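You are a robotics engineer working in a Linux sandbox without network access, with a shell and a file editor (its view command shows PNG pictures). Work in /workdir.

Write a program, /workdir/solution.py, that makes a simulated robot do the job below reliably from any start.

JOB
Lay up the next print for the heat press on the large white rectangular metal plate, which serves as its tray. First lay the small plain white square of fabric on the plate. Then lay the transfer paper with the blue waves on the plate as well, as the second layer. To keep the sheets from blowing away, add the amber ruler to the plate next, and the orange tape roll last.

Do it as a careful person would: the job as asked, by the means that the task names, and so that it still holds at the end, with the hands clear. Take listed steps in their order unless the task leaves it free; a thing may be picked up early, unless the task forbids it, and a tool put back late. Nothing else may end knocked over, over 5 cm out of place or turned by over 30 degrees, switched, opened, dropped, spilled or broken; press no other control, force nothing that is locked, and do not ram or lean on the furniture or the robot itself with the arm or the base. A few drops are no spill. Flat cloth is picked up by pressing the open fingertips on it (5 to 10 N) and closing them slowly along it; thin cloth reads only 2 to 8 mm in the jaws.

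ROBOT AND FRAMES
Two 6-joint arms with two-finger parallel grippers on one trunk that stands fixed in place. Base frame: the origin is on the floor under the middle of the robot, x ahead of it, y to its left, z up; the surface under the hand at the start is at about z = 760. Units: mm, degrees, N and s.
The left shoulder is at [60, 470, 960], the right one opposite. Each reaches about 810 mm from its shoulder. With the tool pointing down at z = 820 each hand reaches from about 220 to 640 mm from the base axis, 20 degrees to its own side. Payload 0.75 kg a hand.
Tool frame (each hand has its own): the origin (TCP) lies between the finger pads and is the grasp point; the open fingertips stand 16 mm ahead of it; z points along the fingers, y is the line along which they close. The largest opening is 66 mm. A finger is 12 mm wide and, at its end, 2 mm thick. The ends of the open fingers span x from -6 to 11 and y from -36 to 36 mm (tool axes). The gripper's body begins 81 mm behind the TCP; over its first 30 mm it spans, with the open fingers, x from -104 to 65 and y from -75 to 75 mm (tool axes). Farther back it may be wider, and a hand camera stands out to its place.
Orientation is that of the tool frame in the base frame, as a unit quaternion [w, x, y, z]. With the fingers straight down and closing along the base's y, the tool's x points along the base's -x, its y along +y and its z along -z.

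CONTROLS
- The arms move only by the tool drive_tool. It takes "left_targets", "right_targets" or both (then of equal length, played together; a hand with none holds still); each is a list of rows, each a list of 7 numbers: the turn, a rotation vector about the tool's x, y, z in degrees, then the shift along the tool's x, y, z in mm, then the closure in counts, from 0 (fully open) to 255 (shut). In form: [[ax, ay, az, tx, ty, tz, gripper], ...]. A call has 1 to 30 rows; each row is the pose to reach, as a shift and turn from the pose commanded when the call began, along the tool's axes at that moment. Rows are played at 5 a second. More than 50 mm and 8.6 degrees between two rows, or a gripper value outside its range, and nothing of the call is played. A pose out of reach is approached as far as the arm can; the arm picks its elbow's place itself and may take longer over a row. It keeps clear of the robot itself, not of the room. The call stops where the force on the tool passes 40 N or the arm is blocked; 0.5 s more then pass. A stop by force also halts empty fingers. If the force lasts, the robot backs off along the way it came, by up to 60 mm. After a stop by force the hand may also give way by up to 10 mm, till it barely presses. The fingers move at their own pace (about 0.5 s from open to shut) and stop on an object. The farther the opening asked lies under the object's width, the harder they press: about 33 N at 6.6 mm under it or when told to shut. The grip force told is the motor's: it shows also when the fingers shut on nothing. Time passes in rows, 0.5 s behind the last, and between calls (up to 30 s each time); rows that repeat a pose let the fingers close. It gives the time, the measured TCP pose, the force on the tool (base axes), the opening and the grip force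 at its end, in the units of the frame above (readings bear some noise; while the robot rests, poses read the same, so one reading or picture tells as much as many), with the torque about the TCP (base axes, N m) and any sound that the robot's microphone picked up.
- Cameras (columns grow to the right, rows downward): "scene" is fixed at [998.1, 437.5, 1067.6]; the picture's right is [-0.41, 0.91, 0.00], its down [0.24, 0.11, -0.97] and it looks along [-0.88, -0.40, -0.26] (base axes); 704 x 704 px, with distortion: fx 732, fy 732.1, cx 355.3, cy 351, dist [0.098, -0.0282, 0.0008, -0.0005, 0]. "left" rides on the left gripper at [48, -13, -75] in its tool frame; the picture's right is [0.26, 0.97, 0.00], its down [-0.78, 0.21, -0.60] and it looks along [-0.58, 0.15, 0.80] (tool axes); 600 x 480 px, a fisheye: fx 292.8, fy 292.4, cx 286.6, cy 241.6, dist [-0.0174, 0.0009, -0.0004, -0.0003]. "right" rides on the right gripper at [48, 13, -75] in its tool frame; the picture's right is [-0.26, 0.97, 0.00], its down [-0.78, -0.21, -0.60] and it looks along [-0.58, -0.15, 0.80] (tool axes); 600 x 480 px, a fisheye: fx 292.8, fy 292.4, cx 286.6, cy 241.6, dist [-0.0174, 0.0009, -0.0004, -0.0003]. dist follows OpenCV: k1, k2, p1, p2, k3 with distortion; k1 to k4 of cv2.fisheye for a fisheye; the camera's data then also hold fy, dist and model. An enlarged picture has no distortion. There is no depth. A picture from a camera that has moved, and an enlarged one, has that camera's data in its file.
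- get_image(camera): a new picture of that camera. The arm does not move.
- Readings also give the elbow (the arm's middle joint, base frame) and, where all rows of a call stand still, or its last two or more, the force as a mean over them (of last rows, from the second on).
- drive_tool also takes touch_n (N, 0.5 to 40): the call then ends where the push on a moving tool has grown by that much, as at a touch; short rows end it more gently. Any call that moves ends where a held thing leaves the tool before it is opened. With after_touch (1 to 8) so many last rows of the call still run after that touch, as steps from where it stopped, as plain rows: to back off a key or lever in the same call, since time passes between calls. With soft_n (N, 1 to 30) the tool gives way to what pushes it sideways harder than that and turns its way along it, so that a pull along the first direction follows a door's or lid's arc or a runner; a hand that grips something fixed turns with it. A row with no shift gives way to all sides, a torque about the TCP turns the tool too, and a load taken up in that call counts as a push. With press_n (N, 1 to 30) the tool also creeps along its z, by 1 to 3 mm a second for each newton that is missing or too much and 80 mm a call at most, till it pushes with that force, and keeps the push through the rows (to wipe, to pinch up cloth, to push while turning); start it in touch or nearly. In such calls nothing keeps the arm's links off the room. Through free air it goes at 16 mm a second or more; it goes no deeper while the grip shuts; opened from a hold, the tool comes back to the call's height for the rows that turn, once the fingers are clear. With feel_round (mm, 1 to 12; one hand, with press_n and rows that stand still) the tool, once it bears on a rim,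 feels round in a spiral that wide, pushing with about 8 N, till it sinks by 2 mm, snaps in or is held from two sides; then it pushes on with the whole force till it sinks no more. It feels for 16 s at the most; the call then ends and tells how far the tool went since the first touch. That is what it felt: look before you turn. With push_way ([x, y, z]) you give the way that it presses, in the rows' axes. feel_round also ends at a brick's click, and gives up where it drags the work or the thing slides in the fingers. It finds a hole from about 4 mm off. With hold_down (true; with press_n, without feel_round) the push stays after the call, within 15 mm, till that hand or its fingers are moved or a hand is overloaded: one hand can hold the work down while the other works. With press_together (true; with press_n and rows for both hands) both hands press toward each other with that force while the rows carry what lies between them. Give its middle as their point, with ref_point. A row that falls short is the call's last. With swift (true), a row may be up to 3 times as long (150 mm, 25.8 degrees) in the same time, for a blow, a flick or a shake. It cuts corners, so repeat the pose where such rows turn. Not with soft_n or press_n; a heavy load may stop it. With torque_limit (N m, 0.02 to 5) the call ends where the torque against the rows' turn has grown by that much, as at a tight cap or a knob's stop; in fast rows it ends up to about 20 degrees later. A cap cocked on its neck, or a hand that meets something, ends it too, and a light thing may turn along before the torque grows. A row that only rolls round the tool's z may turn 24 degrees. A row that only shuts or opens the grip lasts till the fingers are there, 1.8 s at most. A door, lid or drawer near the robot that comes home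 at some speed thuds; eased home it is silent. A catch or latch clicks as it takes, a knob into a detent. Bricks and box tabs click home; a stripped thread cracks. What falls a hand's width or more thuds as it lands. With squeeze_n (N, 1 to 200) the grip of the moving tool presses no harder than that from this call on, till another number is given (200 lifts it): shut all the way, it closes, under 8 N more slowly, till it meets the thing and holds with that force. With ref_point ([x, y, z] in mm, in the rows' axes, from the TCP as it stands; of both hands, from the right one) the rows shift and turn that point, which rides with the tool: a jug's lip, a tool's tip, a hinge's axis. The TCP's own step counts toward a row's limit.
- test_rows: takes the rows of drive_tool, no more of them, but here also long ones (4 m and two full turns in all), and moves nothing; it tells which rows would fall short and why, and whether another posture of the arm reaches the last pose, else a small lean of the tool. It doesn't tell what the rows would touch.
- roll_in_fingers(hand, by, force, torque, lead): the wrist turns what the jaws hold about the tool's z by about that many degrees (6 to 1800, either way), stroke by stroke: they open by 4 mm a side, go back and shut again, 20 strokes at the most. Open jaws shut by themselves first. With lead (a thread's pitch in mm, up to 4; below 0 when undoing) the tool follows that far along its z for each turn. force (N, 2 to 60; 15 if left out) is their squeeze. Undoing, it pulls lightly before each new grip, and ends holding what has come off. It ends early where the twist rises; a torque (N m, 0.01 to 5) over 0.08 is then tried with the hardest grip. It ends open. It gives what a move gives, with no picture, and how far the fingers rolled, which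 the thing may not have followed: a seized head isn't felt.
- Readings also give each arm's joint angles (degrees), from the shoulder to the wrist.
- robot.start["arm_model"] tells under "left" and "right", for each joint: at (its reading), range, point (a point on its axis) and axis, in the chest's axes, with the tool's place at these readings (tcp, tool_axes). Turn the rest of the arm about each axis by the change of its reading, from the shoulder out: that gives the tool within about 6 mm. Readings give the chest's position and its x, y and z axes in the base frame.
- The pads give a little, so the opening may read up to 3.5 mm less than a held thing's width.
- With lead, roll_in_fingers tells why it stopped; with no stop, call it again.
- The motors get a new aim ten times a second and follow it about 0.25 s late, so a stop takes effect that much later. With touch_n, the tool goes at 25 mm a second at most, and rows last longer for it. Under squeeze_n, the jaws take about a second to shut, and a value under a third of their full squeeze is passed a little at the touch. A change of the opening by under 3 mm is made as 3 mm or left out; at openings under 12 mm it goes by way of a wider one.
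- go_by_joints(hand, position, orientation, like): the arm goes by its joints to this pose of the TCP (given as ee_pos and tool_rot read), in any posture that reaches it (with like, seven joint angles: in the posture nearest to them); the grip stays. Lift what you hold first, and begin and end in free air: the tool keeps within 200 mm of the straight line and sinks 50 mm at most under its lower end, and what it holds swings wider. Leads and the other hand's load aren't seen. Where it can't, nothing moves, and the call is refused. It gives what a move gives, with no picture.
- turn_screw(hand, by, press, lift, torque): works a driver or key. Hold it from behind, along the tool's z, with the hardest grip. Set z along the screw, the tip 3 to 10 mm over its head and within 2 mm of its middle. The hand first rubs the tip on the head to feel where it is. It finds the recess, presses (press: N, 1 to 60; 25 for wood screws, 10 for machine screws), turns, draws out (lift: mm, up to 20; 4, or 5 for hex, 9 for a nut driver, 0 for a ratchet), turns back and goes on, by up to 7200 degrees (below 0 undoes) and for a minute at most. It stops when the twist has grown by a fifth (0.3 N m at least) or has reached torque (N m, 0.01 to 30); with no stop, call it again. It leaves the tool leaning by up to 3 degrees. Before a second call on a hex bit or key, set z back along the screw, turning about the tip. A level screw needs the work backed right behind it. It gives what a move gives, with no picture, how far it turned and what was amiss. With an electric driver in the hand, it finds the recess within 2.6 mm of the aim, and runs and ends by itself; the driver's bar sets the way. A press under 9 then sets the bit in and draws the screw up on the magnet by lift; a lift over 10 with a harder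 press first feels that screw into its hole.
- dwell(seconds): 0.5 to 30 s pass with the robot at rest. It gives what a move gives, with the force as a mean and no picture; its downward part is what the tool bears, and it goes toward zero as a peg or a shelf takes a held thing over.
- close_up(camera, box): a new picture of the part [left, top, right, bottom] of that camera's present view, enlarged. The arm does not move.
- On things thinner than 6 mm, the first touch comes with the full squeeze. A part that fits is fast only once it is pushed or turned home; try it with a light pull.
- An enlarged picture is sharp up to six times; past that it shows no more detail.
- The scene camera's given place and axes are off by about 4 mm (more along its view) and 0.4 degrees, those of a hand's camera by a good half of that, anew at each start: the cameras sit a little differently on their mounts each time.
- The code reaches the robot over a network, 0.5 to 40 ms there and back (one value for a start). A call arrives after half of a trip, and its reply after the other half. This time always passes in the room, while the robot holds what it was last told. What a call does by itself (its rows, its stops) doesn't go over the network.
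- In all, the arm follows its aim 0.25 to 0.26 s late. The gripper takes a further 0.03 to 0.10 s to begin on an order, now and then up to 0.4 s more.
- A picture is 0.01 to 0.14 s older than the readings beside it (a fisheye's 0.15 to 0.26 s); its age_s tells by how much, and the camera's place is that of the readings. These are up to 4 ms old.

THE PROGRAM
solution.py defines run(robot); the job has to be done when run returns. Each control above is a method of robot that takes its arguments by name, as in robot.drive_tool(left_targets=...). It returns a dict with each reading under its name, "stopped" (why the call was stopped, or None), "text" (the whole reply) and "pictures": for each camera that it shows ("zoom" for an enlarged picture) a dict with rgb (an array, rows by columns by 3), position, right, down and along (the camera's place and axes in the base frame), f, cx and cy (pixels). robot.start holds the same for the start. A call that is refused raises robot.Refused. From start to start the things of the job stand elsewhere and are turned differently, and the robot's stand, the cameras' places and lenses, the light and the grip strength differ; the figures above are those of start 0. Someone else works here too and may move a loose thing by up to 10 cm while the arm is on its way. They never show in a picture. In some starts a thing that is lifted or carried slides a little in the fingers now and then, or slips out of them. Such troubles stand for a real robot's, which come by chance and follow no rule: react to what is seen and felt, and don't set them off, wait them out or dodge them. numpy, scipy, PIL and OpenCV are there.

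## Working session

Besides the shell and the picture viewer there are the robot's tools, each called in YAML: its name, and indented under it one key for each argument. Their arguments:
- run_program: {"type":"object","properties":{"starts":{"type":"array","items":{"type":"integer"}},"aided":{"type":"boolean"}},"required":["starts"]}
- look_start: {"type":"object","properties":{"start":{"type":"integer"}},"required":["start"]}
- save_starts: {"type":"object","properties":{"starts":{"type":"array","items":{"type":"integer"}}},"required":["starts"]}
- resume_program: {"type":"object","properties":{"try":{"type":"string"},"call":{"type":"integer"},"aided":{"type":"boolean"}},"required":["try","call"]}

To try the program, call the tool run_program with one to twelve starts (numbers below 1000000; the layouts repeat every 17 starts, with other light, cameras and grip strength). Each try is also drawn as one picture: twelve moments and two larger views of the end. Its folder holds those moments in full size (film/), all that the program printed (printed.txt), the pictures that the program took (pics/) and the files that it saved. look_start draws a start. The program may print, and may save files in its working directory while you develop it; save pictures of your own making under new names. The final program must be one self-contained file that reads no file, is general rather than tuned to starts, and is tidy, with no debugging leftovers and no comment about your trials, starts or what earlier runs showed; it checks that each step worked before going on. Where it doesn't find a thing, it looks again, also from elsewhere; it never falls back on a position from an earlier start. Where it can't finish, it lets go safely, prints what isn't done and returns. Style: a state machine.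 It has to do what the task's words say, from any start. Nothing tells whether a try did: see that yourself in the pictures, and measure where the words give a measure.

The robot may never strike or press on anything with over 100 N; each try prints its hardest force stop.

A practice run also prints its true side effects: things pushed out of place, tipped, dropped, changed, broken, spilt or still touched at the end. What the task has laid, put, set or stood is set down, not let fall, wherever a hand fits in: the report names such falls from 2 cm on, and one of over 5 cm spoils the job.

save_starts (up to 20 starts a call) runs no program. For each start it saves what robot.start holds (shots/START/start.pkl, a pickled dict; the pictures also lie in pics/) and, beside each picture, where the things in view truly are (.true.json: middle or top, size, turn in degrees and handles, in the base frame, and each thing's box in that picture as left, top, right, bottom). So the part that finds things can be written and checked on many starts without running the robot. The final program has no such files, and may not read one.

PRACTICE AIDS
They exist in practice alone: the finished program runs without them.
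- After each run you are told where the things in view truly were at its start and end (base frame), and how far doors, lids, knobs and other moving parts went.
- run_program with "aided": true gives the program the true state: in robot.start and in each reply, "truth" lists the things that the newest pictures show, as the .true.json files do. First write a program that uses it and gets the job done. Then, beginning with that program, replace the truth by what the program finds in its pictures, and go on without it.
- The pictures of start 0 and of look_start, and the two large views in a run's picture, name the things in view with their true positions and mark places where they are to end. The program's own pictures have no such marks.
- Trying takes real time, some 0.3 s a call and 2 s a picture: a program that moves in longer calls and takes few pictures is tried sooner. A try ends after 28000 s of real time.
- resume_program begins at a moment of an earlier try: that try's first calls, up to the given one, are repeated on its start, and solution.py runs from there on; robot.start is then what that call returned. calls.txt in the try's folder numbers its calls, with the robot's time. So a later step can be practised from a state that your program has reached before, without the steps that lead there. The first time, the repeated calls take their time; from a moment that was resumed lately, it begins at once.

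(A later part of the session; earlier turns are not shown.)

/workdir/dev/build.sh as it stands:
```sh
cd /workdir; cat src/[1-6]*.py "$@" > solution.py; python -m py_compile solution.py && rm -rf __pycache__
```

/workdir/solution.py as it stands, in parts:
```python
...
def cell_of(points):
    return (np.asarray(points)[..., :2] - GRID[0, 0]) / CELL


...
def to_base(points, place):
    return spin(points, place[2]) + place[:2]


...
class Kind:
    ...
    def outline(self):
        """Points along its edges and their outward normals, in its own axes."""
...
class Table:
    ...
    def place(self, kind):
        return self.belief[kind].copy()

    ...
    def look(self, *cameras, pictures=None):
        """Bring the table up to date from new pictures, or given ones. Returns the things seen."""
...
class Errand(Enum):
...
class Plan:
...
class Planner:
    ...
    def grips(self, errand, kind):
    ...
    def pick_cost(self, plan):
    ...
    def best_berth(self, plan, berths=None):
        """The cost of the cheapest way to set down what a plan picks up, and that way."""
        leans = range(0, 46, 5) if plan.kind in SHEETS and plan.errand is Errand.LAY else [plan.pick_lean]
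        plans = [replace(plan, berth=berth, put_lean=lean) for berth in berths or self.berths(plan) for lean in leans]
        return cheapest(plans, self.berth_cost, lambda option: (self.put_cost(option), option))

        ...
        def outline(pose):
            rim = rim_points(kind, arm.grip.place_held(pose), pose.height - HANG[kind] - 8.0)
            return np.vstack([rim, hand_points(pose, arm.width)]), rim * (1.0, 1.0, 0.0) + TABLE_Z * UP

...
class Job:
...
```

```bash
cd /workdir && cat src/60_job.py; cat dev/wrap.py
```

```text
# ---------------------------------------------------------------- the job

class State(Enum):
    SURVEY = auto()
    PLAN = auto()
    APPROACH = auto()
    DRAG = auto()
    GRASP = auto()
    CARRY = auto()
    LAY = auto()
    RECOVER = auto()
    CHECK = auto()
    FINISH = auto()
    DONE = auto()


TRAVEL = 95.0                   # fingertip height that clears everything on the table
RELEASE = {FABRIC: 6.0, PAPER: 6.0, RULER: 6.0, TAPE: 9.0}      # fingertip height for letting go on the plate
HELD_WIDTH = {FABRIC: (0.4, 12.0), PAPER: (0.4, 10.0), RULER: (22.0, 33.0), TAPE: (3.5, 14.0)}
PINCH_FORCE = 8.0
MOST_TRIES, MOST_DRAGS = 12, 3                                  # for each thing
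SPOTS = [np.array([x, y]) for x in (320.0, 500.0) for y in (-150.0, 100.0, 330.0, 540.0)]


class Job:
    def __init__(self, robot):
        self.robot = robot
        belief = Belief()
        self.arms = {side: Arm(robot, side, belief) for side in ("left", "right")}
        self.table = Table(robot, belief, self.arms)
        self.planner = Planner(self.table)
        self.task = None                            # the plan being worked through
        self.busy = None                            # the arm that is out over the table
        self.sound = 0                              # how many layers, from the bottom, lie as they should
        self.tries, self.drags = Counter(), Counter()

    def run(self):
        state = State.SURVEY
        while state is not State.DONE:
            try:
                state = getattr(self, state.name.lower())()
            except self.robot.Refused as refusal:
                print(f"A call was refused in {state.name}: {refusal}")
                state = {State.FINISH: State.DONE}.get(state, State.FINISH)
        missing = LAYERS[self.sound:]
        print("Not done: " + ", ".join(kind.name for kind in missing) if missing else "The print is laid up.")

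    # -- getting about

    @staticmethod
    def rise(arm):
        return arm.move(arm.pose.at(TRAVEL), pace=20.0) if arm.pose.height < TRAVEL - 15.0 else None

    def park(self, arm):
        pose = Pose(330.0, 40.0 + 440.0 * arm.sign, 220.0, -15.0 * arm.sign, 5.0)
        if not arm.near(pose, 30.0, 10.0):
            self.rise(arm)
            arm.move(pose, pace=45.0)

    def travel(self, arm, pose):
        """Take an empty hand to a pose high over the table, with the other one out of its way."""
        for other in self.arms.values():
            if other is not arm:
                self.park(other)
        self.busy = arm
        return self.rise(arm) or arm.move(pose, pace=45.0)

    def inspect(self, point, height=210.0):
        """Look at a spot of the table with the handier arm. Returns the things seen."""
        def distance(arm):
            return np.linalg.norm(point - arm.shoulder[:2]) - 120.0 * (arm is self.busy)

        for arm in sorted(self.arms.values(), key=distance):
            pose = lookout(arm, point, height)
            if pose:
                self.rise(arm)
                arm.opening = FULL_OPEN
                self.travel(arm, pose)
                return self.table.look(arm.side)
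        return self.table.look("scene")

    def seek(self, kind):
        """Look for a thing: first where it was, then ever farther from there."""
        table = self.table
        if kind not in table.known:
            table.look("scene")
        last = table.place(kind)[:2]
        spots = sorted(SPOTS, key=lambda spot: np.linalg.norm(spot - last))
        for spot in [last] + spots + [spot + (70.0, -110.0) for spot in spots]:
            if kind in table.known:
                break
            self.inspect(spot)
            if kind not in table.known and self.tries[kind]:
                table.locate_roughly(kind)
        return kind in table.known

    @staticmethod
    def holds(arm):
        low, high = HELD_WIDTH.get(arm.load, (0.0, 0.0))
        return low < arm.width < high

    def let_go(self, arm):
        """Open the fingers a little and draw them up, clear of what they held."""
        pose = arm.pose
        if arm.load:
            self.table.expect(arm.load, arm.grip.place_held(pose))
        if arm.load is PAPER and self.holds(arm):
            # The finger that stands on the paper keeps its place, or it would push the sheets along.
            outward = pose.xy - self.table.place(PAPER)[:2]
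            outward *= 14.0 / np.linalg.norm(outward)
            arm.follow([pose.shifted(share * outward) for share in np.linspace(0.0, 1.0, 7)[1:]], opening=30.0)
        elif arm.opening == 0.0:
            arm.set_fingers(arm.width + (30.0 if arm.load in SHEETS else 14.0))
        arm.load = None
        if pose.height < 30.0:
            arm.move(arm.pose.backed(45.0), pace=10.0)

    def lies_well(self, kind):
        """Whether, by the latest picture of the plate, a thing lies on it as it should."""
        table = self.table
        if kind is FABRIC:
            # White on white does not show: let go over the plate, it lies there if none of it is seen beside it.
            return kind in table.laid or (kind not in table.known and PLATE.depth(table.on_plate(kind)[:2]) > 0.0)
        if kind is PAPER:
            spot = table.print_on_plate()
            return spot is not None and (PLATE.depth(spot) > 35.0 or not table.locate_roughly(kind))
        return kind in table.known and table.overhang(kind) < 8.0 and abs(table.on_plate(kind)[1]) < 42.0

    # -- states

    def survey(self):
        table = self.table
        table.look("right", "left", "scene", pictures=self.robot.start["pictures"])
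        for kind in (PLATE, *reversed(LAYERS)):
            self.seek(kind)
        for group in ((RULER, TAPE), SHEETS):
            middle = np.mean([table.place(kind)[:2] for kind in (PLATE, PLATE, *group)], axis=0)
            self.inspect(middle + (60.0, 0.0))
        return State.PLAN

    def plan(self):
        """Choose the next errand: lay the next thing, or clear the way to one that has slid off its place."""
        if self.sound == len(LAYERS):
            return State.FINISH
        laid = self.table.laid
        errand, kind = (Errand.SET_ASIDE, laid[-1]) if len(laid) > self.sound else (Errand.LAY, LAYERS[self.sound])
        if self.tries[kind] >= MOST_TRIES or not (self.seek(PLATE) and self.seek(kind)):
            return State.FINISH
        self.tries[kind] += 1
        self.task = self.planner.plan(errand, kind, self.drags[kind] < MOST_DRAGS)
        return State.APPROACH if self.task else State.FINISH

    def approach(self):
        """Come down on the thing in stages, and look again at each."""
        task, table = self.task, self.table
        arm, kind, planned = task.arm, task.kind, task.pick(table)
        self.rise(arm)
        arm.opening = task.grip.opening
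        if self.travel(arm, planned.at(TRAVEL)):
            return State.RECOVER
        low = table.base(kind) + kind.thickness + 10.0
        for stage in range(7):
            table.look(arm.side)
            pick = task.pick(table)
            if kind not in table.known or np.linalg.norm(pick.xy - planned.xy) > 20.0:
                break
            if stage % 2 == 0 and stage and np.linalg.norm(pick.backed(arm.pose.height).xy - arm.pose.xy) < 6.0:
                return State.DRAG if task.errand is Errand.DRAG else State.GRASP
            height, within = (low, (2.5, 0.5)) if stage % 2 else (40.0, None)
            if arm.move(pick.backed(height), pace=15.0, within=within):
                return State.RECOVER
        return State.PLAN

    def drag(self):
        task, table = self.task, self.table
        arm, kind = task.arm, task.kind
        self.drags[kind] += 1
        if arm.move(task.pick(table).backed(kind.thickness + 4.0), pace=6.0) or arm.press(3.0):
            return State.RECOVER
        start = arm.pose
        way = task.put(table).xy - start.xy
        arm.follow([start.shifted(share * way) for share in np.linspace(0.05, 1.0, 20)], **arm.bearing_down(3.0))
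        table.expect(kind, task.grip.place_held(arm.pose), table.shapes[kind])
        arm.ease()
        self.let_go(arm)
        return State.CHECK

    def grasp(self):
        task, table = self.task, self.table
        arm, kind, pick = task.arm, task.kind, task.pick(table)
        base = min(table.base(kind), STACK_HEIGHT + 1.0)
        if arm.move(pick.backed(base + 4.0), pace=6.0):
            return State.RECOVER
        if kind in SHEETS:
            arm.press(PINCH_FORCE)
            for _ in range(4):
                miss = pick.roll - arm.pose.roll
                if abs(miss) < 0.15:
                    break
                arm.press(PINCH_FORCE, rows=2, roll=miss)
            for _ in range(3):
                if not arm.press(PINCH_FORCE, 0.0):
                    break
        elif base:
            # On the sheets the fingers close without bearing down, so as not to pinch them up too.
            if kind is RULER:
                arm.press(1.0)
                arm.ease()
            arm.set_fingers(0.0)
        else:
            arm.press(2.0)
            arm.press(2.0, 0.0, rows=4)
        arm.ease()
        arm.load, arm.grip = kind, task.grip
        if kind is PAPER:
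            table.creases.add(round(bearing(task.grip.held)) % 360)
        if not self.holds(arm):
            return State.RECOVER
        if not base and abs(arm.pose.height) < 7.0:
            arm.note_touch(0.0)
        if kind in table.laid:
            table.laid.remove(kind)
        # What lies close by an obstacle may reach under it, and is first lifted only a little.
        hemmed = kind not in SHEETS and table.clearance(rim_points(kind, table.place(kind), 20.0), KINDS) < 5.0
        if arm.move(arm.pose.at(10.0 if hemmed else task.hover(table).height), pace=12.0) or not self.holds(arm):
            return State.RECOVER
        table.look(arm.side)
        return State.CARRY

    def carry(self):
        table, arm = self.table, self.task.arm
        for _ in range(4):
            task = replace(self.task, grip=arm.grip)
            if strain(arm, task.put(table)) == math.inf:
                task = self.planner.best_berth(task)[1]
                if not task:
                    return State.RECOVER
            aim = task.hover(table)
            for pose in self.planner.route(task):
                if arm.move(pose, pace=25.0) or not self.holds(arm):
                    return State.RECOVER
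            if PLATE not in table.look(arm.side):
                table.look("scene")
            self.task = task = replace(task, grip=arm.grip)
            if np.linalg.norm(task.hover(table).xy - aim.xy) < 10.0:
                break
        return State.LAY

    def lay(self):
        task, table = self.task, self.table
        arm, kind, put = task.arm, task.kind, task.put(table)
        release = RELEASE[kind] if task.errand is Errand.LAY else 3.0
        if kind in SHEETS:
            steps = [(task.hover(table).at(HANG[kind]), 12.0, None), (put.backed(14.0), 8.0, (2.5, 0.8))]
        else:
            steps = [(put.backed(release + 10.0), 8.0, (1.5, 0.5))]
        for pose, pace, within in steps + [(put.backed(release), 5.0, None if kind is FABRIC else (1.7, 0.8))]:
            if arm.move(pose, pace=pace, within=within) or not self.holds(arm):
                return State.RECOVER
        table.look(arm.side)
        if kind is FABRIC:
            arm.press(2.0)
            arm.press(2.0, task.grip.opening + 4.0, rows=6)
            arm.ease()
        self.let_go(arm)
        return State.CHECK

    def recover(self):
        """A step has failed: set down what is still held, and get the hand clear."""
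        arm = self.task.arm
        if self.holds(arm) and arm.pose.height > 15.0:
            arm.move(arm.pose.at(12.0), pace=8.0)
        self.let_go(arm)
        return State.CHECK

    def check(self):
        """See where the thing last handled has come to lie, and that those under it are still in place."""
        table, kind = self.table, self.task.kind
        if kind in SHEETS:
            table.known.discard(kind)
        spots = [PLATE] if PLATE.depth(table.on_plate(kind)[:2]) > 0.0 else [kind, PLATE]
        for spot in spots:
            self.inspect(table.place(spot)[:2], 170.0)
            for lost in {kind, *table.laid[len(SHEETS):]} - table.known:
                table.locate_roughly(lost)
        if LAYERS.index(kind) == len(table.laid) == self.sound and self.lies_well(kind):
            table.laid.append(kind)
            table.known.add(kind)
        self.sound = next((level for level, layer in enumerate(table.laid) if not self.lies_well(layer)), len(table.laid))
        if len(table.laid) == self.sound + 1:
            table.known -= {table.laid.pop()} & set(SHEETS)
        return State.PLAN

    def finish(self):
        for arm in self.arms.values():
            if arm.load:
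                self.recover()
            self.park(arm)
        return State.DONE


def run(robot):
    Job(robot).run()


# ---- dev logging
import pickle, os, traceback
START=int(os.getcwd().split('start')[-1]) if 'start' in os.getcwd() else 0
NAMES={PLATE:'blank photo plate',FABRIC:'blank fabric patch',PAPER:'wave transfer',OTHER_PAPER:'flower transfer',RULER:'amber ruler',TAPE:'heat tape roll'}
PAL=np.array([[60,0,90],[0,0,0],[255,255,255],[0,120,255],[255,80,200],[255,150,0]],np.uint8)
OUT=open('out.txt','w',buffering=1); TRUTH={}; REC=[]; CALLS=[0]; JOB=[None]; STATE=['']
def say(*a): print('%3d'%CALLS[0],*a,file=OUT)
def fmt(p): return '(%.1f %.1f h%.1f y%.1f l%.1f r%.2f)'%(p.x,p.y,p.height,p.yaw,p.lean,p.roll)
def tplace(k):
    t=TRUTH[NAMES[k]]
    if 'own_corners' in t:
        c=np.array(t['own_corners']); return np.r_[c.mean(0)[:2],bearing(c[1]-c[0]+c[2]-c[3])]
    return np.r_[t['centre'][:2],t['yaw']+(90 if k is PLATE else 0)]
def tdesc(k):
    if NAMES[k] not in TRUTH: return '?'
    t=TRUTH[NAMES[k]]; p=tplace(k); pl=tplace(PLATE) if NAMES[PLATE] in TRUTH else np.zeros(3); o=to_own(p[:2],pl)
    s='%s at %.0f %.0f y%.0f onplate %.0f %.0f y%.0f'%(k.name[:3],*p,*o,wrap(p[2]-pl[2],90))
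    if 'own_corners' in t: s+=' open %.2f top %.0f cz %s'%(t['lies_open'],t['top_z']-760,[int(c[2]-760) for c in t['own_corners']])
    else: s+=' z %s tilt %s'%([int(z-760) for z in t['foot_top_z']],t.get('tilt'))
    return s
def short(k):
    s=tdesc(k); return s[:4]+s[s.find('onplate')+8:]
FOL=[]
_old=Arm.follow
def _follow(a,poses,**k):
    b,sl=a.angles,a.slack.copy(); goal=[]; inv=a.inverse
    def spy(*x): r=inv(*x); goal.append(r-off); return r
    off=a.belief[a.side,'offsets'].copy(); a.inverse=spy
    r=_old(a,poses,**k); del a.inverse
    FOL.append(dict(call=CALLS[0],side=a.side,before=b,slack0=sl,goals=np.array(goal),after=a.angles,slack1=a.slack.copy(),stop=r,play=a.play(poses[-1].tcp),h=poses[-1].height,dh=a.pose.height-poses[-1].height,stretch=a.stretch(poses[-1])))
    return r
Arm.follow=_follow
class Proxy:
    def __init__(s,r):
        s.r=r; s.start=r.start; s.Refused=r.Refused; s.note(r.start)
    def note(s,rep):
        for t in rep.get('truth') or []: TRUTH[t['name']]=t
        return rep
    def __getattr__(s,n):
        def f(**k):
            CALLS[0]+=1; rep=s.note(getattr(s.r,n)(**k))
            if rep['stopped']: say('   STOP',rep['stopped'][:110])
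            return rep
        return f
def hook(cls,name,after):
    old=getattr(cls,name)
    def new(self,*a,**k):
        r=old(self,*a,**k); after(self,r,*a,**k); return r
    setattr(cls,name,new)
def _mv(a,r,goal,**k):
    p=a.pose; say('   move',a.side[0],fmt(goal),'err %.1f %.1f h%.1f y%.1f r%.2f w%.1f'%(p.x-goal.x,p.y-goal.y,p.height-goal.height,wrap(p.yaw-goal.yaw),p.roll-goal.roll,a.width))
def _pr(n): return lambda a,r,*x,**k: say('  ',n,np.round(x,1).tolist(),{q:round(v,2) for q,v in k.items()},fmt(a.pose),'w',a.width,'ff',a.read('finger_force'),'F',a.read('force'))
def _st(t,seen,v):
    camera,picture=v.name,v.picture; im=(picture['rgb']*.75+PAL[v.classes]*.25).astype(np.uint8)
    for k in t.known:
        for u in v.project(raised(to_base(k.outline()[0],t.place(k)),k.thickness)):
            if abs(u).max()<2000: cv2.circle(im,(int(round(u[0])),int(round(u[1]))),1,(0,255,0) if k in seen else (255,0,0),-1)
    cv2.imwrite('v%03d_%s.jpg'%(CALLS[0],camera),im[...,::-1])
    a=t.arms.get(camera); REC.append(('c%d'%CALLS[0],camera,{k:x for k,x in a.reading.items() if k not in('pictures','arm_model')} if a else None,picture,list(TRUTH.values())))
    say('   look',camera[0],' '.join('%s%s'%(k.name[:3],np.round(t.place(k)[:2]-tplace(k)[:2]).astype(int).tolist() if NAMES[k] in TRUTH else '') for k in seen),'| unk',[k.name[:3] for k in KINDS if k not in t.known],fmt(a.pose) if a else '')
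    j=JOB[0]
    if j and j.task and TRUTH and a:
        if a.load:
            k=a.load; e=t.place(PLATE)[:2]-tplace(PLATE)[:2]; h=a.grip.place_held(a.pose)
            say('      H',tdesc(k),'| held err',np.round(h[:2]-e-tplace(k)[:2]).astype(int).tolist(),'y%.0f'%wrap(h[2]-tplace(k)[2],90),'grip',np.round(a.grip.held).tolist(),round(a.grip.yaw))
        elif j.task.kind not in seen and j.task.kind not in t.laid and STATE[0]!='CHECK': say('      L',tdesc(j.task.kind))
hook(Arm,'move',_mv); hook(Arm,'press',_pr('press')); hook(Arm,'set_fingers',_pr('fingers')); hook(Arm,'note_touch',_pr('touch')); hook(Table,'study',_st)
for _s in State:
    if _s is not State.DONE:
        def _f(j,r,_s=_s):
            STATE[0]=r.name
            if _s is State.CHECK and TRUTH:
                k=j.task.kind; t=j.table
                say('      T',' | '.join(short(q) for q in LAYERS[:LAYERS.index(k)+1][-3:]),'=> sound',j.sound,'' if k in t.laid else 'known %s %s %dx%d'%(k in t.known,np.round(t.on_plate(k)).tolist(),t.shapes[k].length,t.shapes[k].width))
            p=j.task; say(_s.name,'->',r.name,'%s %s %s grip %s y%d o%d lean %d/%d berth %s tw %d/%d st %d/%d cost %.1f'%(p.errand.name,p.kind.name,p.arm.side,np.round(p.grip.taken).tolist(),p.grip.yaw,p.grip.opening,p.pick_lean,p.put_lean,np.round(p.berth).tolist(),p.arm.twist(p.pick(j.table)),p.arm.twist(p.put(j.table)),p.arm.stretch(p.pick(j.table)),p.arm.stretch(p.put(j.table)),j.planner.cost) if r is State.APPROACH else '')
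        hook(Job,_s.name.lower(),_f)
def run(robot):
    px=Proxy(robot); JOB[0]=j=Job(px)
    try: j.run()
    except Exception: traceback.print_exc(file=OUT); raise
    finally:
        pickle.dump((dict(robot.start),REC),open('log.pkl','wb')); pickle.dump(FOL,open('fol.pkl','wb')); cv2.imwrite('clutter.png',(j.table.clutter*40+100).astype(np.uint8))
    if TRUTH:
        say('END',tdesc(PLATE)[:22],' | '.join(short(k) for k in LAYERS))
    for h in j.arms: say(h,np.round(j.table.belief[h,'offsets'],1),np.round(j.table.belief[h,'mount'],2))
```

```bash
cd /workdir && cut -c1-230 runs/020_start222/out.txt | grep -vE "^ *[0-9]+    move" | head -120; ls runs/020_start222 | head -80
```

```text
  0    look r pla[8, 1] fab[4, 0] wav[4, 2] | unk ['oth', 'rul', 'tap'] (354.2 -10.9 h194.4 y-0.2 l-0.6 r0.72)
  0    look l pla[9, -2] oth[11, -2] rul[11, -1] tap[10, -1] | unk [] (416.5 404.2 h172.3 y-2.5 l1.6 r-2.19)
  0    look s pla[8, -1] fab[8, -2] wav[9, -2] oth[9, -1] tap[9, 0] | unk [] 
  3    look l pla[9, -2] fab[9, -3] wav[9, -2] oth[10, -1] rul[10, 0] tap[9, 0] | unk [] (472.6 285.1 h207.7 y-17.0 l-0.2 r-0.08)
  5    look l pla[9, -3] fab[9, -3] wav[9, -3] oth[10, -2] | unk [] (430.8 73.3 h206.0 y-32.0 l15.8 r0.87)
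  5 SURVEY -> PLAN 
  5 PLAN -> APPROACH LAY fabric square right grip [-0.0, -18.0] y180 o28 lean 20/45 berth [0.0, 0.0, 192.0] tw 54/-31 st 553/565 cost 13.2
  8    look r pla[8, -3] fab[8, -4] wav[8, -3] oth[10, -3] rul[10, -2] | unk [] (479.0 -48.6 h88.5 y-266.1 l19.2 r0.96)
 10    look r pla[8, -3] fab[8, -4] wav[8, -4] rul[10, -2] | unk [] (480.8 -60.0 h36.0 y-266.0 l19.8 r-0.07)
 12    look r pla[8, -2] fab[8, -4] wav[8, -4] oth[10, -3] | unk [] (480.8 -49.3 h9.2 y-265.9 l19.9 r0.19)
 12 APPROACH -> GRASP 
 14    press [8.0] {} (483.0 -42.5 h0.6 y-267.0 l20.7 r-0.48) w 28.3 ff 0.8 F [-6.3, -7.1, 12.1]
 15    press [8.0] {'rows': 2, 'roll': 0.48} (483.2 -42.1 h0.6 y-267.0 l20.7 r-0.31) w 28.0 ff 0.3 F [-15.1, -13.5, 12.2]
 16    press [8.0] {'rows': 2, 'roll': 0.31} (483.2 -42.0 h0.7 y-267.2 l21.1 r0.21) w 28.0 ff 0.2 F [-13.6, -12.0, 11.4]
 17    press [8.0] {'rows': 2, 'roll': -0.21} (483.6 -41.6 h0.6 y-267.2 l21.1 r-0.05) w 28.0 ff 0.1 F [0.3, -2.1, 14.2]
 18    press [8.0, 0.0] {} (483.2 -39.2 h0.5 y-266.7 l21.3 r-0.31) w 1.7 ff 30.1 F [-8.8, -7.0, 11.9]
 19    touch [0.0] {} (485.3 -37.6 h0.4 y-266.4 l21.3 r-0.60) w 1.7 ff 29.9 F [-10.2, -8.4, -2.0]
 21    look r pla[9, -2] wav[9, -3] | unk [] (487.0 -39.3 h83.7 y-266.9 l21.2 r-0.93)
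 21       H fab at 476 -34 y-95 onplate -2 180 y-29 open 0.21 top 99 cz [82, 82, 39, 37] | held err [21, -2] y8 grip [-0.0, -18.0] 180
 21 GRASP -> CARRY 
 24    look r pla[9, -1] oth[10, -2] tap[9, 0] | unk [] (438.3 90.1 h81.5 y35.6 l45.0 r-0.17)
 24       H fab at 420 101 y-123 onplate -6 34 y33 open 0.38 top 102 cz [96, 65, 24, 43] | held err [20, -24] y-21 grip [-0.0, -18.0] 180
 24 CARRY -> LAY 
 28    look r pla[9, -2] tap[9, 0] | unk [] (392.4 139.7 h6.2 y36.3 l45.2 r-0.08)
 28       H fab at 388 133 y-136 onplate 10 -9 y20 open 0.80 top 29 cz [18, 2, 2, 2] | held err [7, -6] y-8 grip [-0.0, -18.0] 180
 29    press [2.0] {} (394.5 142.2 h0.5 y36.4 l45.7 r-0.05) w 1.7 ff 29.8 F [-7.3, -17.6, 9.4]
 30    press [2.0, 32.0] {'rows': 6} (396.6 143.2 h-0.3 y36.2 l45.9 r0.10) w 31.9 ff 0.1 F [-2.3, -7.3, 7.7]
 32 LAY -> CHECK 
 36    look l pla[9, -2] wav[8, -2] oth[10, -2] tap[9, 0] | unk ['fab'] (420.4 123.2 h169.1 y-31.2 l-0.3 r0.81)
 36       T fab -0 -0 y5 open 1.00 top 4 cz [2, 4, 3, 2] => sound 1 
 36 CHECK -> PLAN 
 36 PLAN -> APPROACH DRAG wave transfer left grip [0.0, 20.0] y270 o14 lean 35/35 berth [352.0, 0.0, -5.0] tw -47/-48 st 496/447 cost 75.1
 38    look l wav[8, -2] | unk [] (381.7 -19.7 h89.1 y-95.0 l34.2 r0.49)
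 40    look l pla[9, -3] wav[8, -2] | unk [] (381.3 4.0 h39.7 y-94.9 l34.9 r-0.28)
 42    look l wav[9, -2] | unk [] (380.7 -16.0 h10.9 y-95.1 l35.2 r0.13)
 42 APPROACH -> DRAG 
 44    press [3.0] {} (382.8 -22.3 h2.5 y-95.0 l35.8 r0.41) w 14.0 ff 0.1 F [-3.3, 5.1, 7.9]
 47 DRAG -> CHECK 
 50    look l pla[10, -3] wav[10, -4] | unk [] (347.6 4.6 h170.5 y-40.3 l12.0 r0.66)
 52    look l pla[9, -3] wav[9, -3] oth[10, -2] rul[10, 0] tap[9, -1] | unk [] (417.0 140.1 h170.8 y-29.9 l-0.4 r-0.23)
 52       T fab -2 1 y4 open 1.00 top 4 cz [2, 4, 3, 2] | wav 69 115 y-5 open 1.00 top 0 cz [0, 0, 0, 0] => sound 1 known True [-69.0, -115.0, -365.0] 99x99
 52 CHECK -> PLAN 
 52 PLAN -> APPROACH LAY wave transfer left grip [42.0, 0.0] y-90 o44 lean 5/5 berth [0.0, 0.0, 90.0] tw -30/56 st 549/441 cost 0.5
 54    look l pla[9, -3] wav[9, -3] | unk [] (405.5 28.5 h93.3 y-81.1 l4.8 r-0.79)
 56    look l pla[10, -3] wav[9, -3] | unk [] (408.1 27.3 h39.9 y-82.1 l5.3 r-0.67)
 60    look l pla[10, -3] wav[9, -3] | unk [] (405.9 27.4 h8.9 y-81.6 l4.7 r-0.55)
 60 APPROACH -> GRASP 
 62    press [8.0] {} (410.6 20.3 h0.3 y-81.6 l6.5 r-0.09) w 43.7 ff 0.9 F [-9.7, 11.4, 12.3]
 63    press [8.0] {'rows': 2, 'roll': -0.51} (410.7 20.2 h0.2 y-81.6 l6.5 r-0.09) w 43.7 ff 0.2 F [-9.2, 10.3, 13.1]
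 64    press [8.0] {'rows': 2, 'roll': -0.51} (410.7 20.2 h0.0 y-81.8 l6.6 r-0.64) w 43.7 ff 0.7 F [-12.3, 15.0, 12.1]
 65    press [8.0, 0.0] {} (411.1 17.4 h0.4 y-81.8 l7.0 r-1.05) w 2.5 ff 7.0 F [-3.1, 2.5, 13.1]
 66    touch [0.0] {} (412.8 16.6 h0.0 y-81.8 l7.5 r-0.57) w 2.0 ff 5.0 F [1.7, -1.2, -3.0]
 68    look l pla[10, -3] | unk [] (412.2 16.6 h77.2 y-81.6 l7.6 r-0.27)
 68       H wav at 379 19 y-89 onplate 50 124 y-13 open 0.81 top 90 cz [57, 37, 79, 78] | held err [-1, -3] y7 grip [25.0, 0.0] -90
 68 GRASP -> CARRY 
 72    look l rul[11, 0] tap[10, -2] | unk [] (404.5 158.6 h76.7 y14.2 l5.3 r-0.78)
 72       H wav at 398 138 y2 onplate 2 12 y-12 open 0.80 top 88 cz [45, 36, 75, 82] | held err [3, -1] y12 grip [25.0, 0.0] -90
 73    look s pla[9, -3] oth[11, -3] tap[10, -2] | unk [] 
 73 CARRY -> LAY 
 80    look l tap[10, -2] | unk [] (400.2 171.2 h5.4 y14.3 l5.0 r-0.06)
 80       H wav at 396 148 y4 onplate 2 2 y-10 open 0.91 top 25 cz [25, 5, 2, 8] | held err [2, 1] y10 grip [25.0, 0.0] -90
 82 LAY -> CHECK 
 85    look l pla[9, -3] oth[11, -2] rul[10, 0] tap[10, -1] | unk ['wav'] (414.1 142.3 h169.7 y-30.1 l0.1 r-0.05)
 85       T fab -3 3 y8 open 1.00 top 5 cz [2, 4, 3, 2] | wav 3 2 y-7 open 0.97 top 19 cz [13, 3, 13, 4] => sound 2 
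 85 CHECK -> PLAN 
 85 PLAN -> APPROACH LAY ruler left grip [0.0, 0.0] y0 o48 lean 0/0 berth [0.0, -25.0, 0.0] tw 7/58 st 387/494 cost 0.1
 87    look l oth[10, -2] rul[10, -1] | unk [] (448.5 505.4 h93.3 y13.2 l-0.2 r-0.61)
 89    look l oth[10, -2] rul[10, -1] | unk [] (444.7 507.0 h39.1 y13.5 l-0.4 r-0.20)
 91    look l oth[10, -2] rul[10, -1] | unk [] (445.5 508.7 h10.7 y13.4 l-0.2 r0.01)
 91 APPROACH -> GRASP 
 93    press [2.0] {} (443.6 508.3 h-0.6 y13.5 l-0.4 r0.07) w 47.6 ff 0.1 F [-0.6, 1.2, 7.0]
 94    press [2.0, 0.0] {'rows': 4} (443.4 508.8 h-0.5 y13.4 l-0.4 r0.17) w 26.9 ff 32.2 F [0.6, 1.4, 8.2]
 95    touch [0.0] {} (443.5 508.7 h-0.2 y13.4 l-0.3 r0.16) w 26.9 ff 32.1 F [-1.7, 0.6, -3.1]
 97    look l  | unk [] (445.0 508.8 h40.1 y13.1 l0.2 r-0.01)
 97       H rul at 437 510 y-167 onplate -126 -339 y-1 z [40, 44] tilt 0 | held err [0, 2] y0 grip [-2.0, -0.0] 0
 97 GRASP -> CARRY 
101    look l pla[9, -3] tap[9, -2] | unk [] (407.2 121.9 h37.6 y13.9 l0.2 r0.55)
101       H rul at 400 125 y-166 onplate 3 26 y0 z [37, 41] tilt 1 | held err [0, 0] y-0 grip [-2.0, -0.0] 0
101 CARRY -> LAY 
104    look l pla[9, -3] tap[9, -2] | unk [] (411.0 123.8 h4.4 y13.9 l-0.1 r-0.20)
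104       H rul at 403 127 y-166 onplate -0 25 y0 z [4, 8] tilt 0 | held err [0, 0] y-0 grip [-1.0, -0.0] 0
105    fingers [40.9] {} (411.2 123.1 h4.1 y13.6 l0.1 r-0.09) w 40.9 ff 0.1 F [-9.4, 10.2, 3.3]
106 LAY -> CHECK 
109    look l pla[9, -3] oth[10, -2] rul[9, -3] tap[9, -2] | unk [] (415.3 140.9 h174.4 y-29.8 l0.4 r-0.15)
109       T fab -3 3 y8 open 1.00 top 5 cz [2, 4, 2, 2] | wav 3 3 y-6 open 0.96 top 23 cz [3, 3, 16, 16] | rul -0 25 y0 z [3, 6] tilt 0 => sound 3 
109 CHECK -> PLAN 
109 PLAN -> APPROACH LAY tape roll left grip [-21.0, -36.0] y330 o32 lean 0/0 berth [0.0, 13.0, 300.0] tw -5/-29 st 313/440 cost 0.0
111    look l tap[10, -2] | unk ['pla'] (343.8 337.8 h96.2 y-30.5 l0.3 r-0.10)
113    look l tap[10, -2] | unk ['pla'] (346.4 338.6 h41.9 y-29.9 l0.5 r-0.23)
115    look l tap[10, -2] | unk ['pla'] (344.0 339.4 h20.8 y-29.7 l-0.2 r-0.04)
115 APPROACH -> GRASP 
117    press [2.0] {} (344.1 338.5 h-0.7 y-30.5 l0.1 r-0.07) w 31.9 ff 0.0 F [0.0, -0.4, 3.0]
118    press [2.0, 0.0] {'rows': 4} (344.4 339.4 h-0.9 y-30.5 l-0.2 r-0.03) w 7.8 ff 18.9 F [-5.0, 5.6, 6.7]
119    touch [0.0] {} (344.2 339.1 h-0.3 y-30.5 l-0.2 r-0.02) w 7.8 ff 18.9 F [-0.6, 0.9, -4.8]
121    look l oth[10, -2] rul[9, -3] | unk ['pla'] (346.3 338.2 h42.5 y-30.6 l0.3 r-0.10)
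121       H tap at 356 377 y-83 onplate -15 -229 y-7 z [42, 55] tilt 0 | held err [1, 1] y-8 grip [-19.0, -37.0] 330
121 GRASP -> CARRY 
124    look l  | unk ['pla'] (362.8 148.6 h41.2 y-76.3 l0.0 r0.27)
124       H tap at 393 163 y-129 onplate 1 -13 y37 z [41, 54] tilt 0 | held err [1, 0] y-7 grip [-20.0, -37.0] 330
125    look s oth[10, -2] pla[9, -3] | unk [] 
125 CARRY -> LAY 
128    look l pla[9, -3] | unk [] (361.2 149.7 h7.1 y-76.2 l-0.2 r0.09)
128       H tap at 392 164 y-129 onplate 2 -14 y37 z [7, 20] tilt 0 | held err [0, 0] y-7 grip [-20.0, -37.0] 330
129    fingers [21.8] {} (359.7 151.3 h4.9 y-76.5 l-0.5 r-0.50) w 21.8 ff 0.1 F [-5.0, 5.4, 4.5]
130 LAY -> CHECK 
133    look l pla[9, -3] oth[10, -2] rul[9, -3] tap[9, -2] | unk [] (414.4 139.7 h172.8 y-30.0 l0.1 r-0.31)
133       T wav 2 2 y-6 open 1.00 top 15 cz [3, 2, 1, 1] | rul -0 24 y-1 z [3, 7] tilt 2 | tap 0 -15 y37 z [5, 23] tilt 3 => sound 4 
133 CHECK -> PLAN 
133 PLAN -> FINISH 
134 FINISH -> DONE 
134 END pla at 397 151 y194 on fab -2 4 y7 open 1.00 top 4 cz [2, 3, 2, 2] | wav 2 2 y-6 open 1.00 top 15 cz [3, 2, 1, 1] | rul -0 24 y-1 z [3, 7] tilt 2 | tap 0 -15 y37 z [5, 23] tilt 3
134 left [-0.6  0.1 -0.3  2.  -2.4 -3.8] [ 2.1   0.25 -3.22  0.01  0.05  0.03]
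134 right [-0.9  0.5 -0.1  0.8 -0.9 -1.5] [ 1.43 -1.11 -4.15 -0.47 -0.18 -0.  ]
calls.txt
clutter.png
film
film.png
fol.pkl
log.pkl
out.txt
pics
printed.txt
solution.py
v000_left.jpg
v000_right.jpg
v000_scene.jpg
v003_left.jpg
v005_left.jpg
v008_right.jpg
v010_right.jpg
v012_right.jpg
v021_right.jpg
v024_right.jpg
v028_right.jpg
v036_left.jpg
v038_left.jpg
v040_left.jpg
v042_left.jpg
v050_left.jpg
v052_left.jpg
v054_left.jpg
v056_left.jpg
v060_left.jpg
v068_left.jpg
v072_left.jpg
v073_scene.jpg
v080_left.jpg
v085_left.jpg
v087_left.jpg
v089_left.jpg
v091_left.jpg
v097_left.jpg
v101_left.jpg
v104_left.jpg
v109_left.jpg
v111_left.jpg
v113_left.jpg
v115_left.jpg
v121_left.jpg
v124_left.jpg
v125_scene.jpg
v128_left.jpg
v133_left.jpg
```

```bash
cd /workdir && cat dev/vp.py; cat runs/020_start222/printed.txt | head; grep -E " T |END| H | L " runs/020_start221/out.txt | cut -c1-300
```

```text
# vp.py cols run:start:call[:x0,y0,x1,y1] ... montage of logged pictures
import sys,pickle,cv2,numpy as np
cols=int(sys.argv[1]); ims=[]; L={}
for a in sys.argv[2:]:
    p=a.split(':'); f=f'runs/{p[0]}_start{p[1]}/log.pkl'
    if f not in L: L[f]=pickle.load(open(f,'rb'))[1]
    im=[r for r in L[f] if int(r[0][1:])<=int(p[2])][-1][3]['rgb']
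    if len(p)>3: x0,y0,x1,y1=map(int,p[3].split(',')); im=im[y0:y1,x0:x1]
    im=cv2.resize(im,(450,360),interpolation=cv2.INTER_CUBIC); cv2.putText(im,':'.join(p[:3]),(4,14),0,.45,(255,255,0)); ims.append(im)
while len(ims)%cols: ims.append(ims[0]*0)
cv2.imwrite('dev/m.png',np.vstack([np.hstack(ims[i:i+cols]) for i in range(0,len(ims),cols)])[...,::-1])
The print is laid up.
 22       H fab at 471 -132 y-88 onplate -67 275 y-12 open 0.27 top 95 cz [36, 35, 82, 78] | held err [-22, -2] y2 grip [0.0, 18.0] 180
 25       H fab at 284 98 y-44 onplate 59 6 y32 open 0.27 top 96 cz [34, 19, 62, 70] | held err [-8, 3] y-32 grip [0.0, 18.0] 180
 29       H fab at 331 96 y-52 onplate 13 19 y24 open 0.55 top 21 cz [4, 10, 12, 2] | held err [8, 16] y-24 grip [0.0, 18.0] 180
 37       T fab -5 -0 y0 open 1.00 top 9 cz [2, 9, 3, 4] => sound 1 
 51       H wav at 342 -135 y-97 onplate 59 246 y-21 open 0.81 top 86 cz [78, 39, 74, 83] | held err [2, -1] y2 grip [25.0, 0.0] 90
 56       H wav at 340 137 y-168 onplate -6 -18 y-2 open 0.66 top 107 cz [106, 27, 62, 101] | held err [-3, -3] y2 grip [25.0, 0.0] 90
 63       H wav at 333 112 y-176 onplate 7 4 y-10 open 0.69 top 73 cz [73, 19, 5, 32] | held err [3, 5] y10 grip [25.0, 0.0] 90
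 69       T fab -5 6 y5 open 1.00 top 9 cz [2, 9, 3, 4] | wav 4 1 y-0 open 0.89 top 36 cz [36, 7, 24, 10] => sound 2 
 81       H rul at 461 288 y92 onplate -160 -135 y-12 z [42, 46] tilt 1 | held err [2, -1] y-0 grip [-3.0, -1.0] 0
 85       H rul at 325 141 y-166 onplate 8 -26 y0 z [40, 44] tilt 1 | held err [1, -1] y0 grip [-6.0, -1.0] 0
 89       H rul at 331 143 y-166 onplate 2 -26 y0 z [6, 11] tilt 1 | held err [0, 1] y0 grip [-2.0, -3.0] 0
 94       T fab -5 6 y5 open 1.00 top 9 cz [2, 9, 3, 2] | wav 4 -12 y2 open 0.79 top 40 cz [1, 1, 40, 35] | rul 1 -27 y1 z [1, 12] tilt 9 => sound 3 
106       H tap at 329 313 y6 onplate -37 -192 y-8 z [42, 54] tilt 0 | held err [0, 2] y-4 grip [-17.0, -40.0] 330
108       H tap at 341 106 y-42 onplate 1 12 y34 z [42, 55] tilt 1 | held err [2, 0] y-4 grip [-17.0, -40.0] 330
112       H tap at 342 108 y-42 onplate -0 10 y34 z [10, 22] tilt 0 | held err [1, 0] y-3 grip [-17.0, -40.0] 330
117       T wav 6 -9 y-2 open 0.90 top 16 cz [2, 1, 15, 2] | rul 3 -21 y3 z [1, 14] tilt 7 | tap -7 20 y28 z [1, 32] tilt 11 => sound 4 
118 END pla at 339 118 y194 on fab -6 3 y7 open 1.00 top 8 cz [2, 8, 2, 2] | wav 6 -9 y-2 open 0.90 top 16 cz [2, 1, 15, 2] | rul 3 -21 y3 z [1, 14] tilt 7 | tap -7 20 y28 z [1, 32] tilt 11
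```

```bash
cd /workdir && cat > dev/pl.py <<'E'
import sys,pickle,numpy as np
for a in sys.argv[1:]:
    r,s=a.split(':')[:2]; name=(a.split(':')+['blank photo plate'])[2]
    rec=pickle.load(open(f'runs/{r}_start{s}/log.pkl','rb'))[1]; last=None
    for c,cam,rd,pic,tr in rec:
        for t in tr:
            if name in t['name']:
                v=(tuple(np.round(t['centre'][:2]).astype(int).tolist()),round(t['yaw']))
                if v!=last: print(a,c,cam,v); last=v
E
python dev/pl.py 020:222; sed -n 15,45p runs/020_start222/out.txt | cut -c1-200
```

```text
020:222 c0 right ((401, 129), 114)
020:222 c50 left ((397, 151), 104)
 10    look r pla[8, -3] fab[8, -4] wav[8, -4] rul[10, -2] | unk [] (480.8 -60.0 h36.0 y-266.0 l19.8 r-0.07)
 11    move r (480.1 -49.3 h11.3 y93.8 l20.0 r0.00) err 0.5 0.1 h-2.0 y0.3 r0.20 w28.0
 12    look r pla[8, -2] fab[8, -4] wav[8, -4] oth[10, -3] | unk [] (480.8 -49.3 h9.2 y-265.9 l19.9 r0.19)
 12 APPROACH -> GRASP 
 13    move r (480.1 -46.9 h4.0 y93.8 l20.0 r0.00) err -0.2 -0.1 h-3.5 y-0.5 r0.18 w28.0
 14    press [8.0] {} (483.0 -42.5 h0.6 y-267.0 l20.7 r-0.48) w 28.3 ff 0.8 F [-6.3, -7.1, 12.1]
 15    press [8.0] {'rows': 2, 'roll': 0.48} (483.2 -42.1 h0.6 y-267.0 l20.7 r-0.31) w 28.0 ff 0.3 F [-15.1, -13.5, 12.2]
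 16    press [8.0] {'rows': 2, 'roll': 0.31} (483.2 -42.0 h0.7 y-267.2 l21.1 r0.21) w 28.0 ff 0.2 F [-13.6, -12.0, 11.4]
 17    press [8.0] {'rows': 2, 'roll': -0.21} (483.6 -41.6 h0.6 y-267.2 l21.1 r-0.05) w 28.0 ff 0.1 F [0.3, -2.1, 14.2]
 18    press [8.0, 0.0] {} (483.2 -39.2 h0.5 y-266.7 l21.3 r-0.31) w 1.7 ff 30.1 F [-8.8, -7.0, 11.9]
 19    touch [0.0] {} (485.3 -37.6 h0.4 y-266.4 l21.3 r-0.60) w 1.7 ff 29.9 F [-10.2, -8.4, -2.0]
 20    move r (485.3 -37.6 h82.0 y-266.4 l21.3 r-0.60) err 1.8 -1.5 h1.5 y-0.5 r-0.39 w1.7
 21    look r pla[9, -2] wav[9, -3] | unk [] (487.0 -39.3 h83.7 y-266.9 l21.2 r-0.93)
 21       H fab at 476 -34 y-95 onplate -2 180 y-29 open 0.21 top 99 cz [82, 82, 39, 37] | held err [21, -2] y8 grip [-0.0, -18.0] 180
 21 GRASP -> CARRY 
 22    move r (472.7 53.8 h82.0 y396.2 l45.0 r0.00) err 1.2 -2.7 h0.9 y-0.3 r-0.32 w1.7
 23    move r (437.3 89.1 h82.0 y396.2 l45.0 r0.00) err -0.1 -1.7 h-2.0 y-0.3 r-0.37 w1.7
 24    look r pla[9, -1] oth[10, -2] tap[9, 0] | unk [] (438.3 90.1 h81.5 y35.6 l45.0 r-0.17)
 24       H fab at 420 101 y-123 onplate -6 34 y33 open 0.38 top 102 cz [96, 65, 24, 43] | held err [20, -24] y-21 grip [-0.0, -18.0] 180
 24 CARRY -> LAY 
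 25    move r (437.6 89.8 h60.0 y396.0 l45.0 r0.00) err -0.5 -1.6 h-1.7 y-0.5 r-0.01 w1.7
 26    move r (388.0 134.1 h14.0 y396.0 l45.0 r0.00) err -0.3 -0.0 h-0.6 y0.0 r-0.14 w1.7
 27    move r (394.5 138.8 h6.0 y396.0 l45.0 r0.00) err -1.8 0.1 h0.2 y0.2 r-0.08 w1.7
 28    look r pla[9, -2] tap[9, 0] | unk [] (392.4 139.7 h6.2 y36.3 l45.2 r-0.08)
 28       H fab at 388 133 y-136 onplate 10 -9 y20 open 0.80 top 29 cz [18, 2, 2, 2] | held err [7, -6] y-8 grip [-0.0, -18.0] 180
 29    press [2.0] {} (394.5 142.2 h0.5 y36.4 l45.7 r-0.05) w 1.7 ff 29.8 F [-7.3, -17.6, 9.4]
 30    press [2.0, 32.0] {'rows': 6} (396.6 143.2 h-0.3 y36.2 l45.9 r0.10) w 31.9 ff 0.1 F [-2.3, -7.3, 7.7]
 32    move r (358.4 116.3 h45.0 y36.1 l45.9 r0.26) err -0.6 0.8 h2.5 y0.0 r0.27 w32.2
 32 LAY -> CHECK 
 33    move r (357.8 117.1 h95.0 y36.1 l46.3 r0.53) err 0.1 0.2 h4.6 y0.1 r0.54 w32.2
 34    move r (330.0 -400.0 h220.0 y15.0 l5.0 r0.00) err -0.0 0.9 h-2.0 y0.2 r0.96 w32.2
```

```bash
cd /workdir && python dev/vp.py 3 020:222:5 020:222:36 020:222:38 020:222:42 020:222:50 020:222:52; cat dev/tp.py; python dev/pl.py "020:222:wave" 
```

```text
# offline planning on the true layouts
import sys,pickle,glob,json,time,numpy as np
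sys.path.insert(0,'.')
import solution as S
N={S.PLATE:'blank photo plate',S.FABRIC:'blank fabric patch',S.PAPER:'wave transfer',S.RULER:'amber ruler',S.TAPE:'heat tape roll'}
class R: pass
import os; SH=np.array(eval(os.environ.get('SH','0,0,0')))
for s in map(int,sys.argv[1:]) if sys.argv[1:] else range(17):
    T={}
    for f in glob.glob(f'shots/{s}/pics/*.true.json')+glob.glob(f'shots/{s}/*.true.json'):
        d=json.load(open(f)); d=d if isinstance(d,list) else d.get('things',d)
        for t in d: T[t['name']]=t
    r=R(); r.start=pickle.load(open(f'shots/{s}/start.pkl','rb')); j=S.Job(r); tb=j.table
    for k,n in N.items():
        t=T[n]
        if 'own_corners' in t: c=np.array(t['own_corners']); p=np.r_[c.mean(0)[:2],S.bearing(c[1]-c[0]+c[2]-c[3])]
        else: p=np.r_[t['centre'][:2],t['yaw']+(90 if k is S.PLATE else 0)]
        tb.expect(k,p+SH)
    o='%2d'%s; t0=time.time()
    for k in S.LAYERS:
        p=j.planner.plan(S.Errand.LAY,k,True); c=j.planner.cost
        if not p: o+=' | none'; continue
        o+=' | %s %4.1f l%2d/%2d s%d/%d'%(p.arm.side[0],c,p.pick_lean,p.put_lean,p.arm.stretch(p.pick(tb)),p.arm.stretch(p.put(tb)))+(' k%3d'%S.wrap(p.berth[2],90) if k in S.SHEETS else '')
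        if p.errand!=S.Errand.LAY: o+=' DRAG %s'%(p.berth,)
        if k is S.PAPER:
            al,ac=S.spin(p.grip.held,p.berth[2]); tb.creases.add(round(S.bearing(p.grip.held))%360); o+=' c%2d'%(np.sign(ac) if abs(ac)>abs(al) else 0)
        if k is S.RULER: o+=' v%3d'%p.berth[1]
        tb.expect(k,p.target(tb)); tb.laid.append(k)
    print(o,'%.0fs'%(time.time()-t0))Traceback (most recent call last):
  File "/workdir/dev/pl.py", line 8, in <module>
    v=(tuple(np.round(t['centre'][:2]).astype(int).tolist()),round(t['yaw']))
                                                                   ~^^^^^^^
KeyError: 'yaw'
```

View /workdir/dev/m.png

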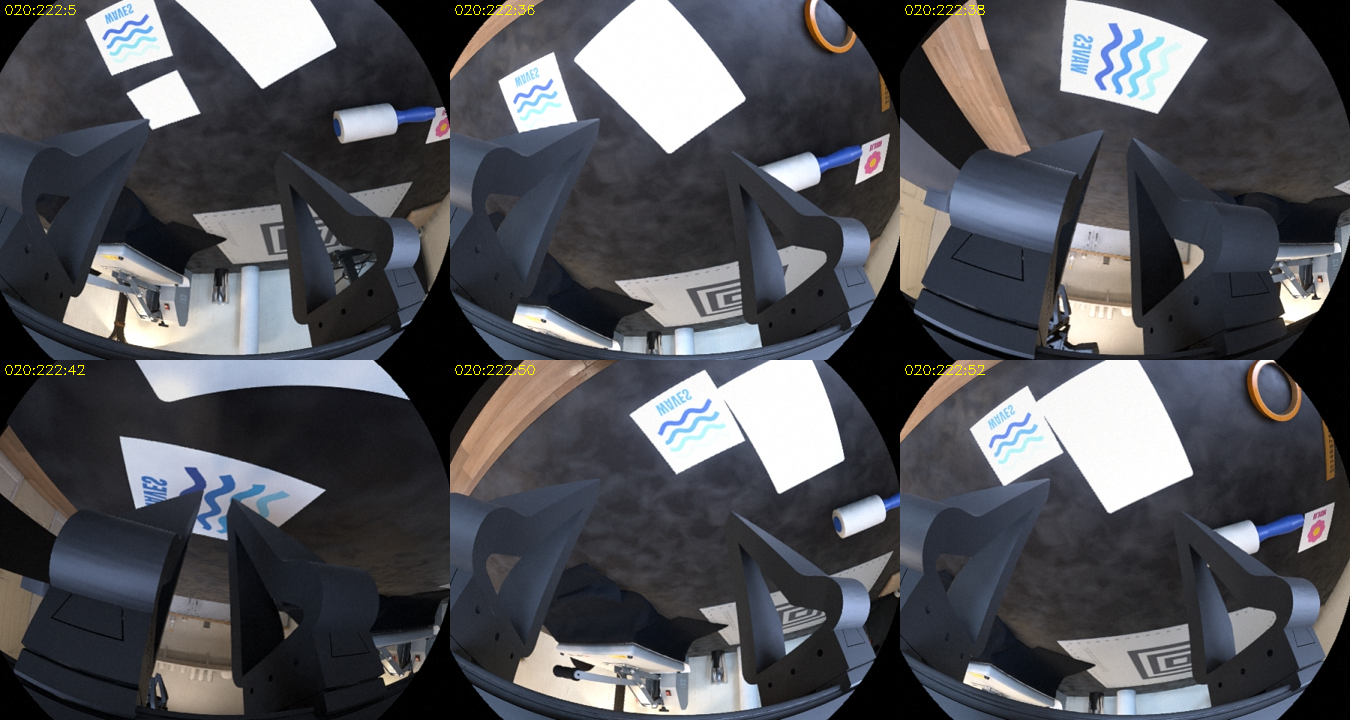

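```bash
cd /workdir && sh dev/build.sh && cat > dev/rp.py <<'E'
# rp.py run:start:call  approximate replay of the looks up to a call; shows the clutter map
import sys,pickle,numpy as np,cv2
sys.path.insert(0,'.')
import solution as S
r,s,upto=sys.argv[1].split(':')
start,rec=pickle.load(open(f'runs/{r}_start{s}/log.pkl','rb'))
class R: pass
ro=R(); ro.start=start; j=S.Job(ro); tb=j.table; ims=[]
def show(tag):
    im=np.zeros(tb.clutter.shape+(3,),np.uint8); im[...]=(tb.clutter*30+70)[...,None]; im[tb.clutter_distance<=0]=(0,0,255)
    for k in tb.known:
        for u in S.cell_of(S.to_base(k.outline()[0],tb.place(k))): cv2.circle(im,(int(u[0]),int(u[1])),0,(0,255,0),-1)
    cv2.putText(im,tag,(4,14),0,.45,(0,255,255)); ims.append(im)
tb.look("right","left","scene",pictures=start['pictures']); show('0')
for c,cam,rd,pic,tr in rec[3:]:
    if int(c[1:])>int(upto): break
    if rd: j.arms[cam].reading=rd
    tb.look(cam,pictures={cam:pic}); show(c)
cv2.imwrite('dev/m.png',np.hstack(ims[-6:]))
tb.known.discard(S.FABRIC)
for arm in j.arms.values():
    ps=[S.Plan(S.Errand.LAY,S.PAPER,arm,g,l,l) for g in j.planner.grips(S.Errand.LAY,S.PAPER) for l in range(0,41,5)]
    ps=sorted(ps,key=j.planner.pick_cost)[:6]
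    for p in ps: print(arm.side,np.round(p.grip.taken),p.grip.yaw,p.pick_lean,round(j.planner.pick_cost(p),1),round(j.planner.best_berth(p)[0],1))
E
python dev/rp.py 020:222:12
```

```text
left [42.  0.] -90.0 40 84.0 1.8
left [42.  0.] -90.0 35 85.4 1.4
left [42.  0.] -90.0 30 87.4 1.1
left [42.  0.] -90.0 25 91.0 0.8
left [42.  0.] -90.0 20 96.2 0.6
left [42.  0.] -90.0 15 103.4 0.4
right [42.  0.] 90.0 5 76.5 22.1
right [42.  0.] 90.0 10 79.9 21.3
right [42.  0.] 90.0 15 83.7 20.6
right [42.  0.] 90.0 20 87.8 20.0
right [42.  0.] 90.0 25 92.3 19.6
right [42.  0.] 90.0 30 97.1 19.3
```

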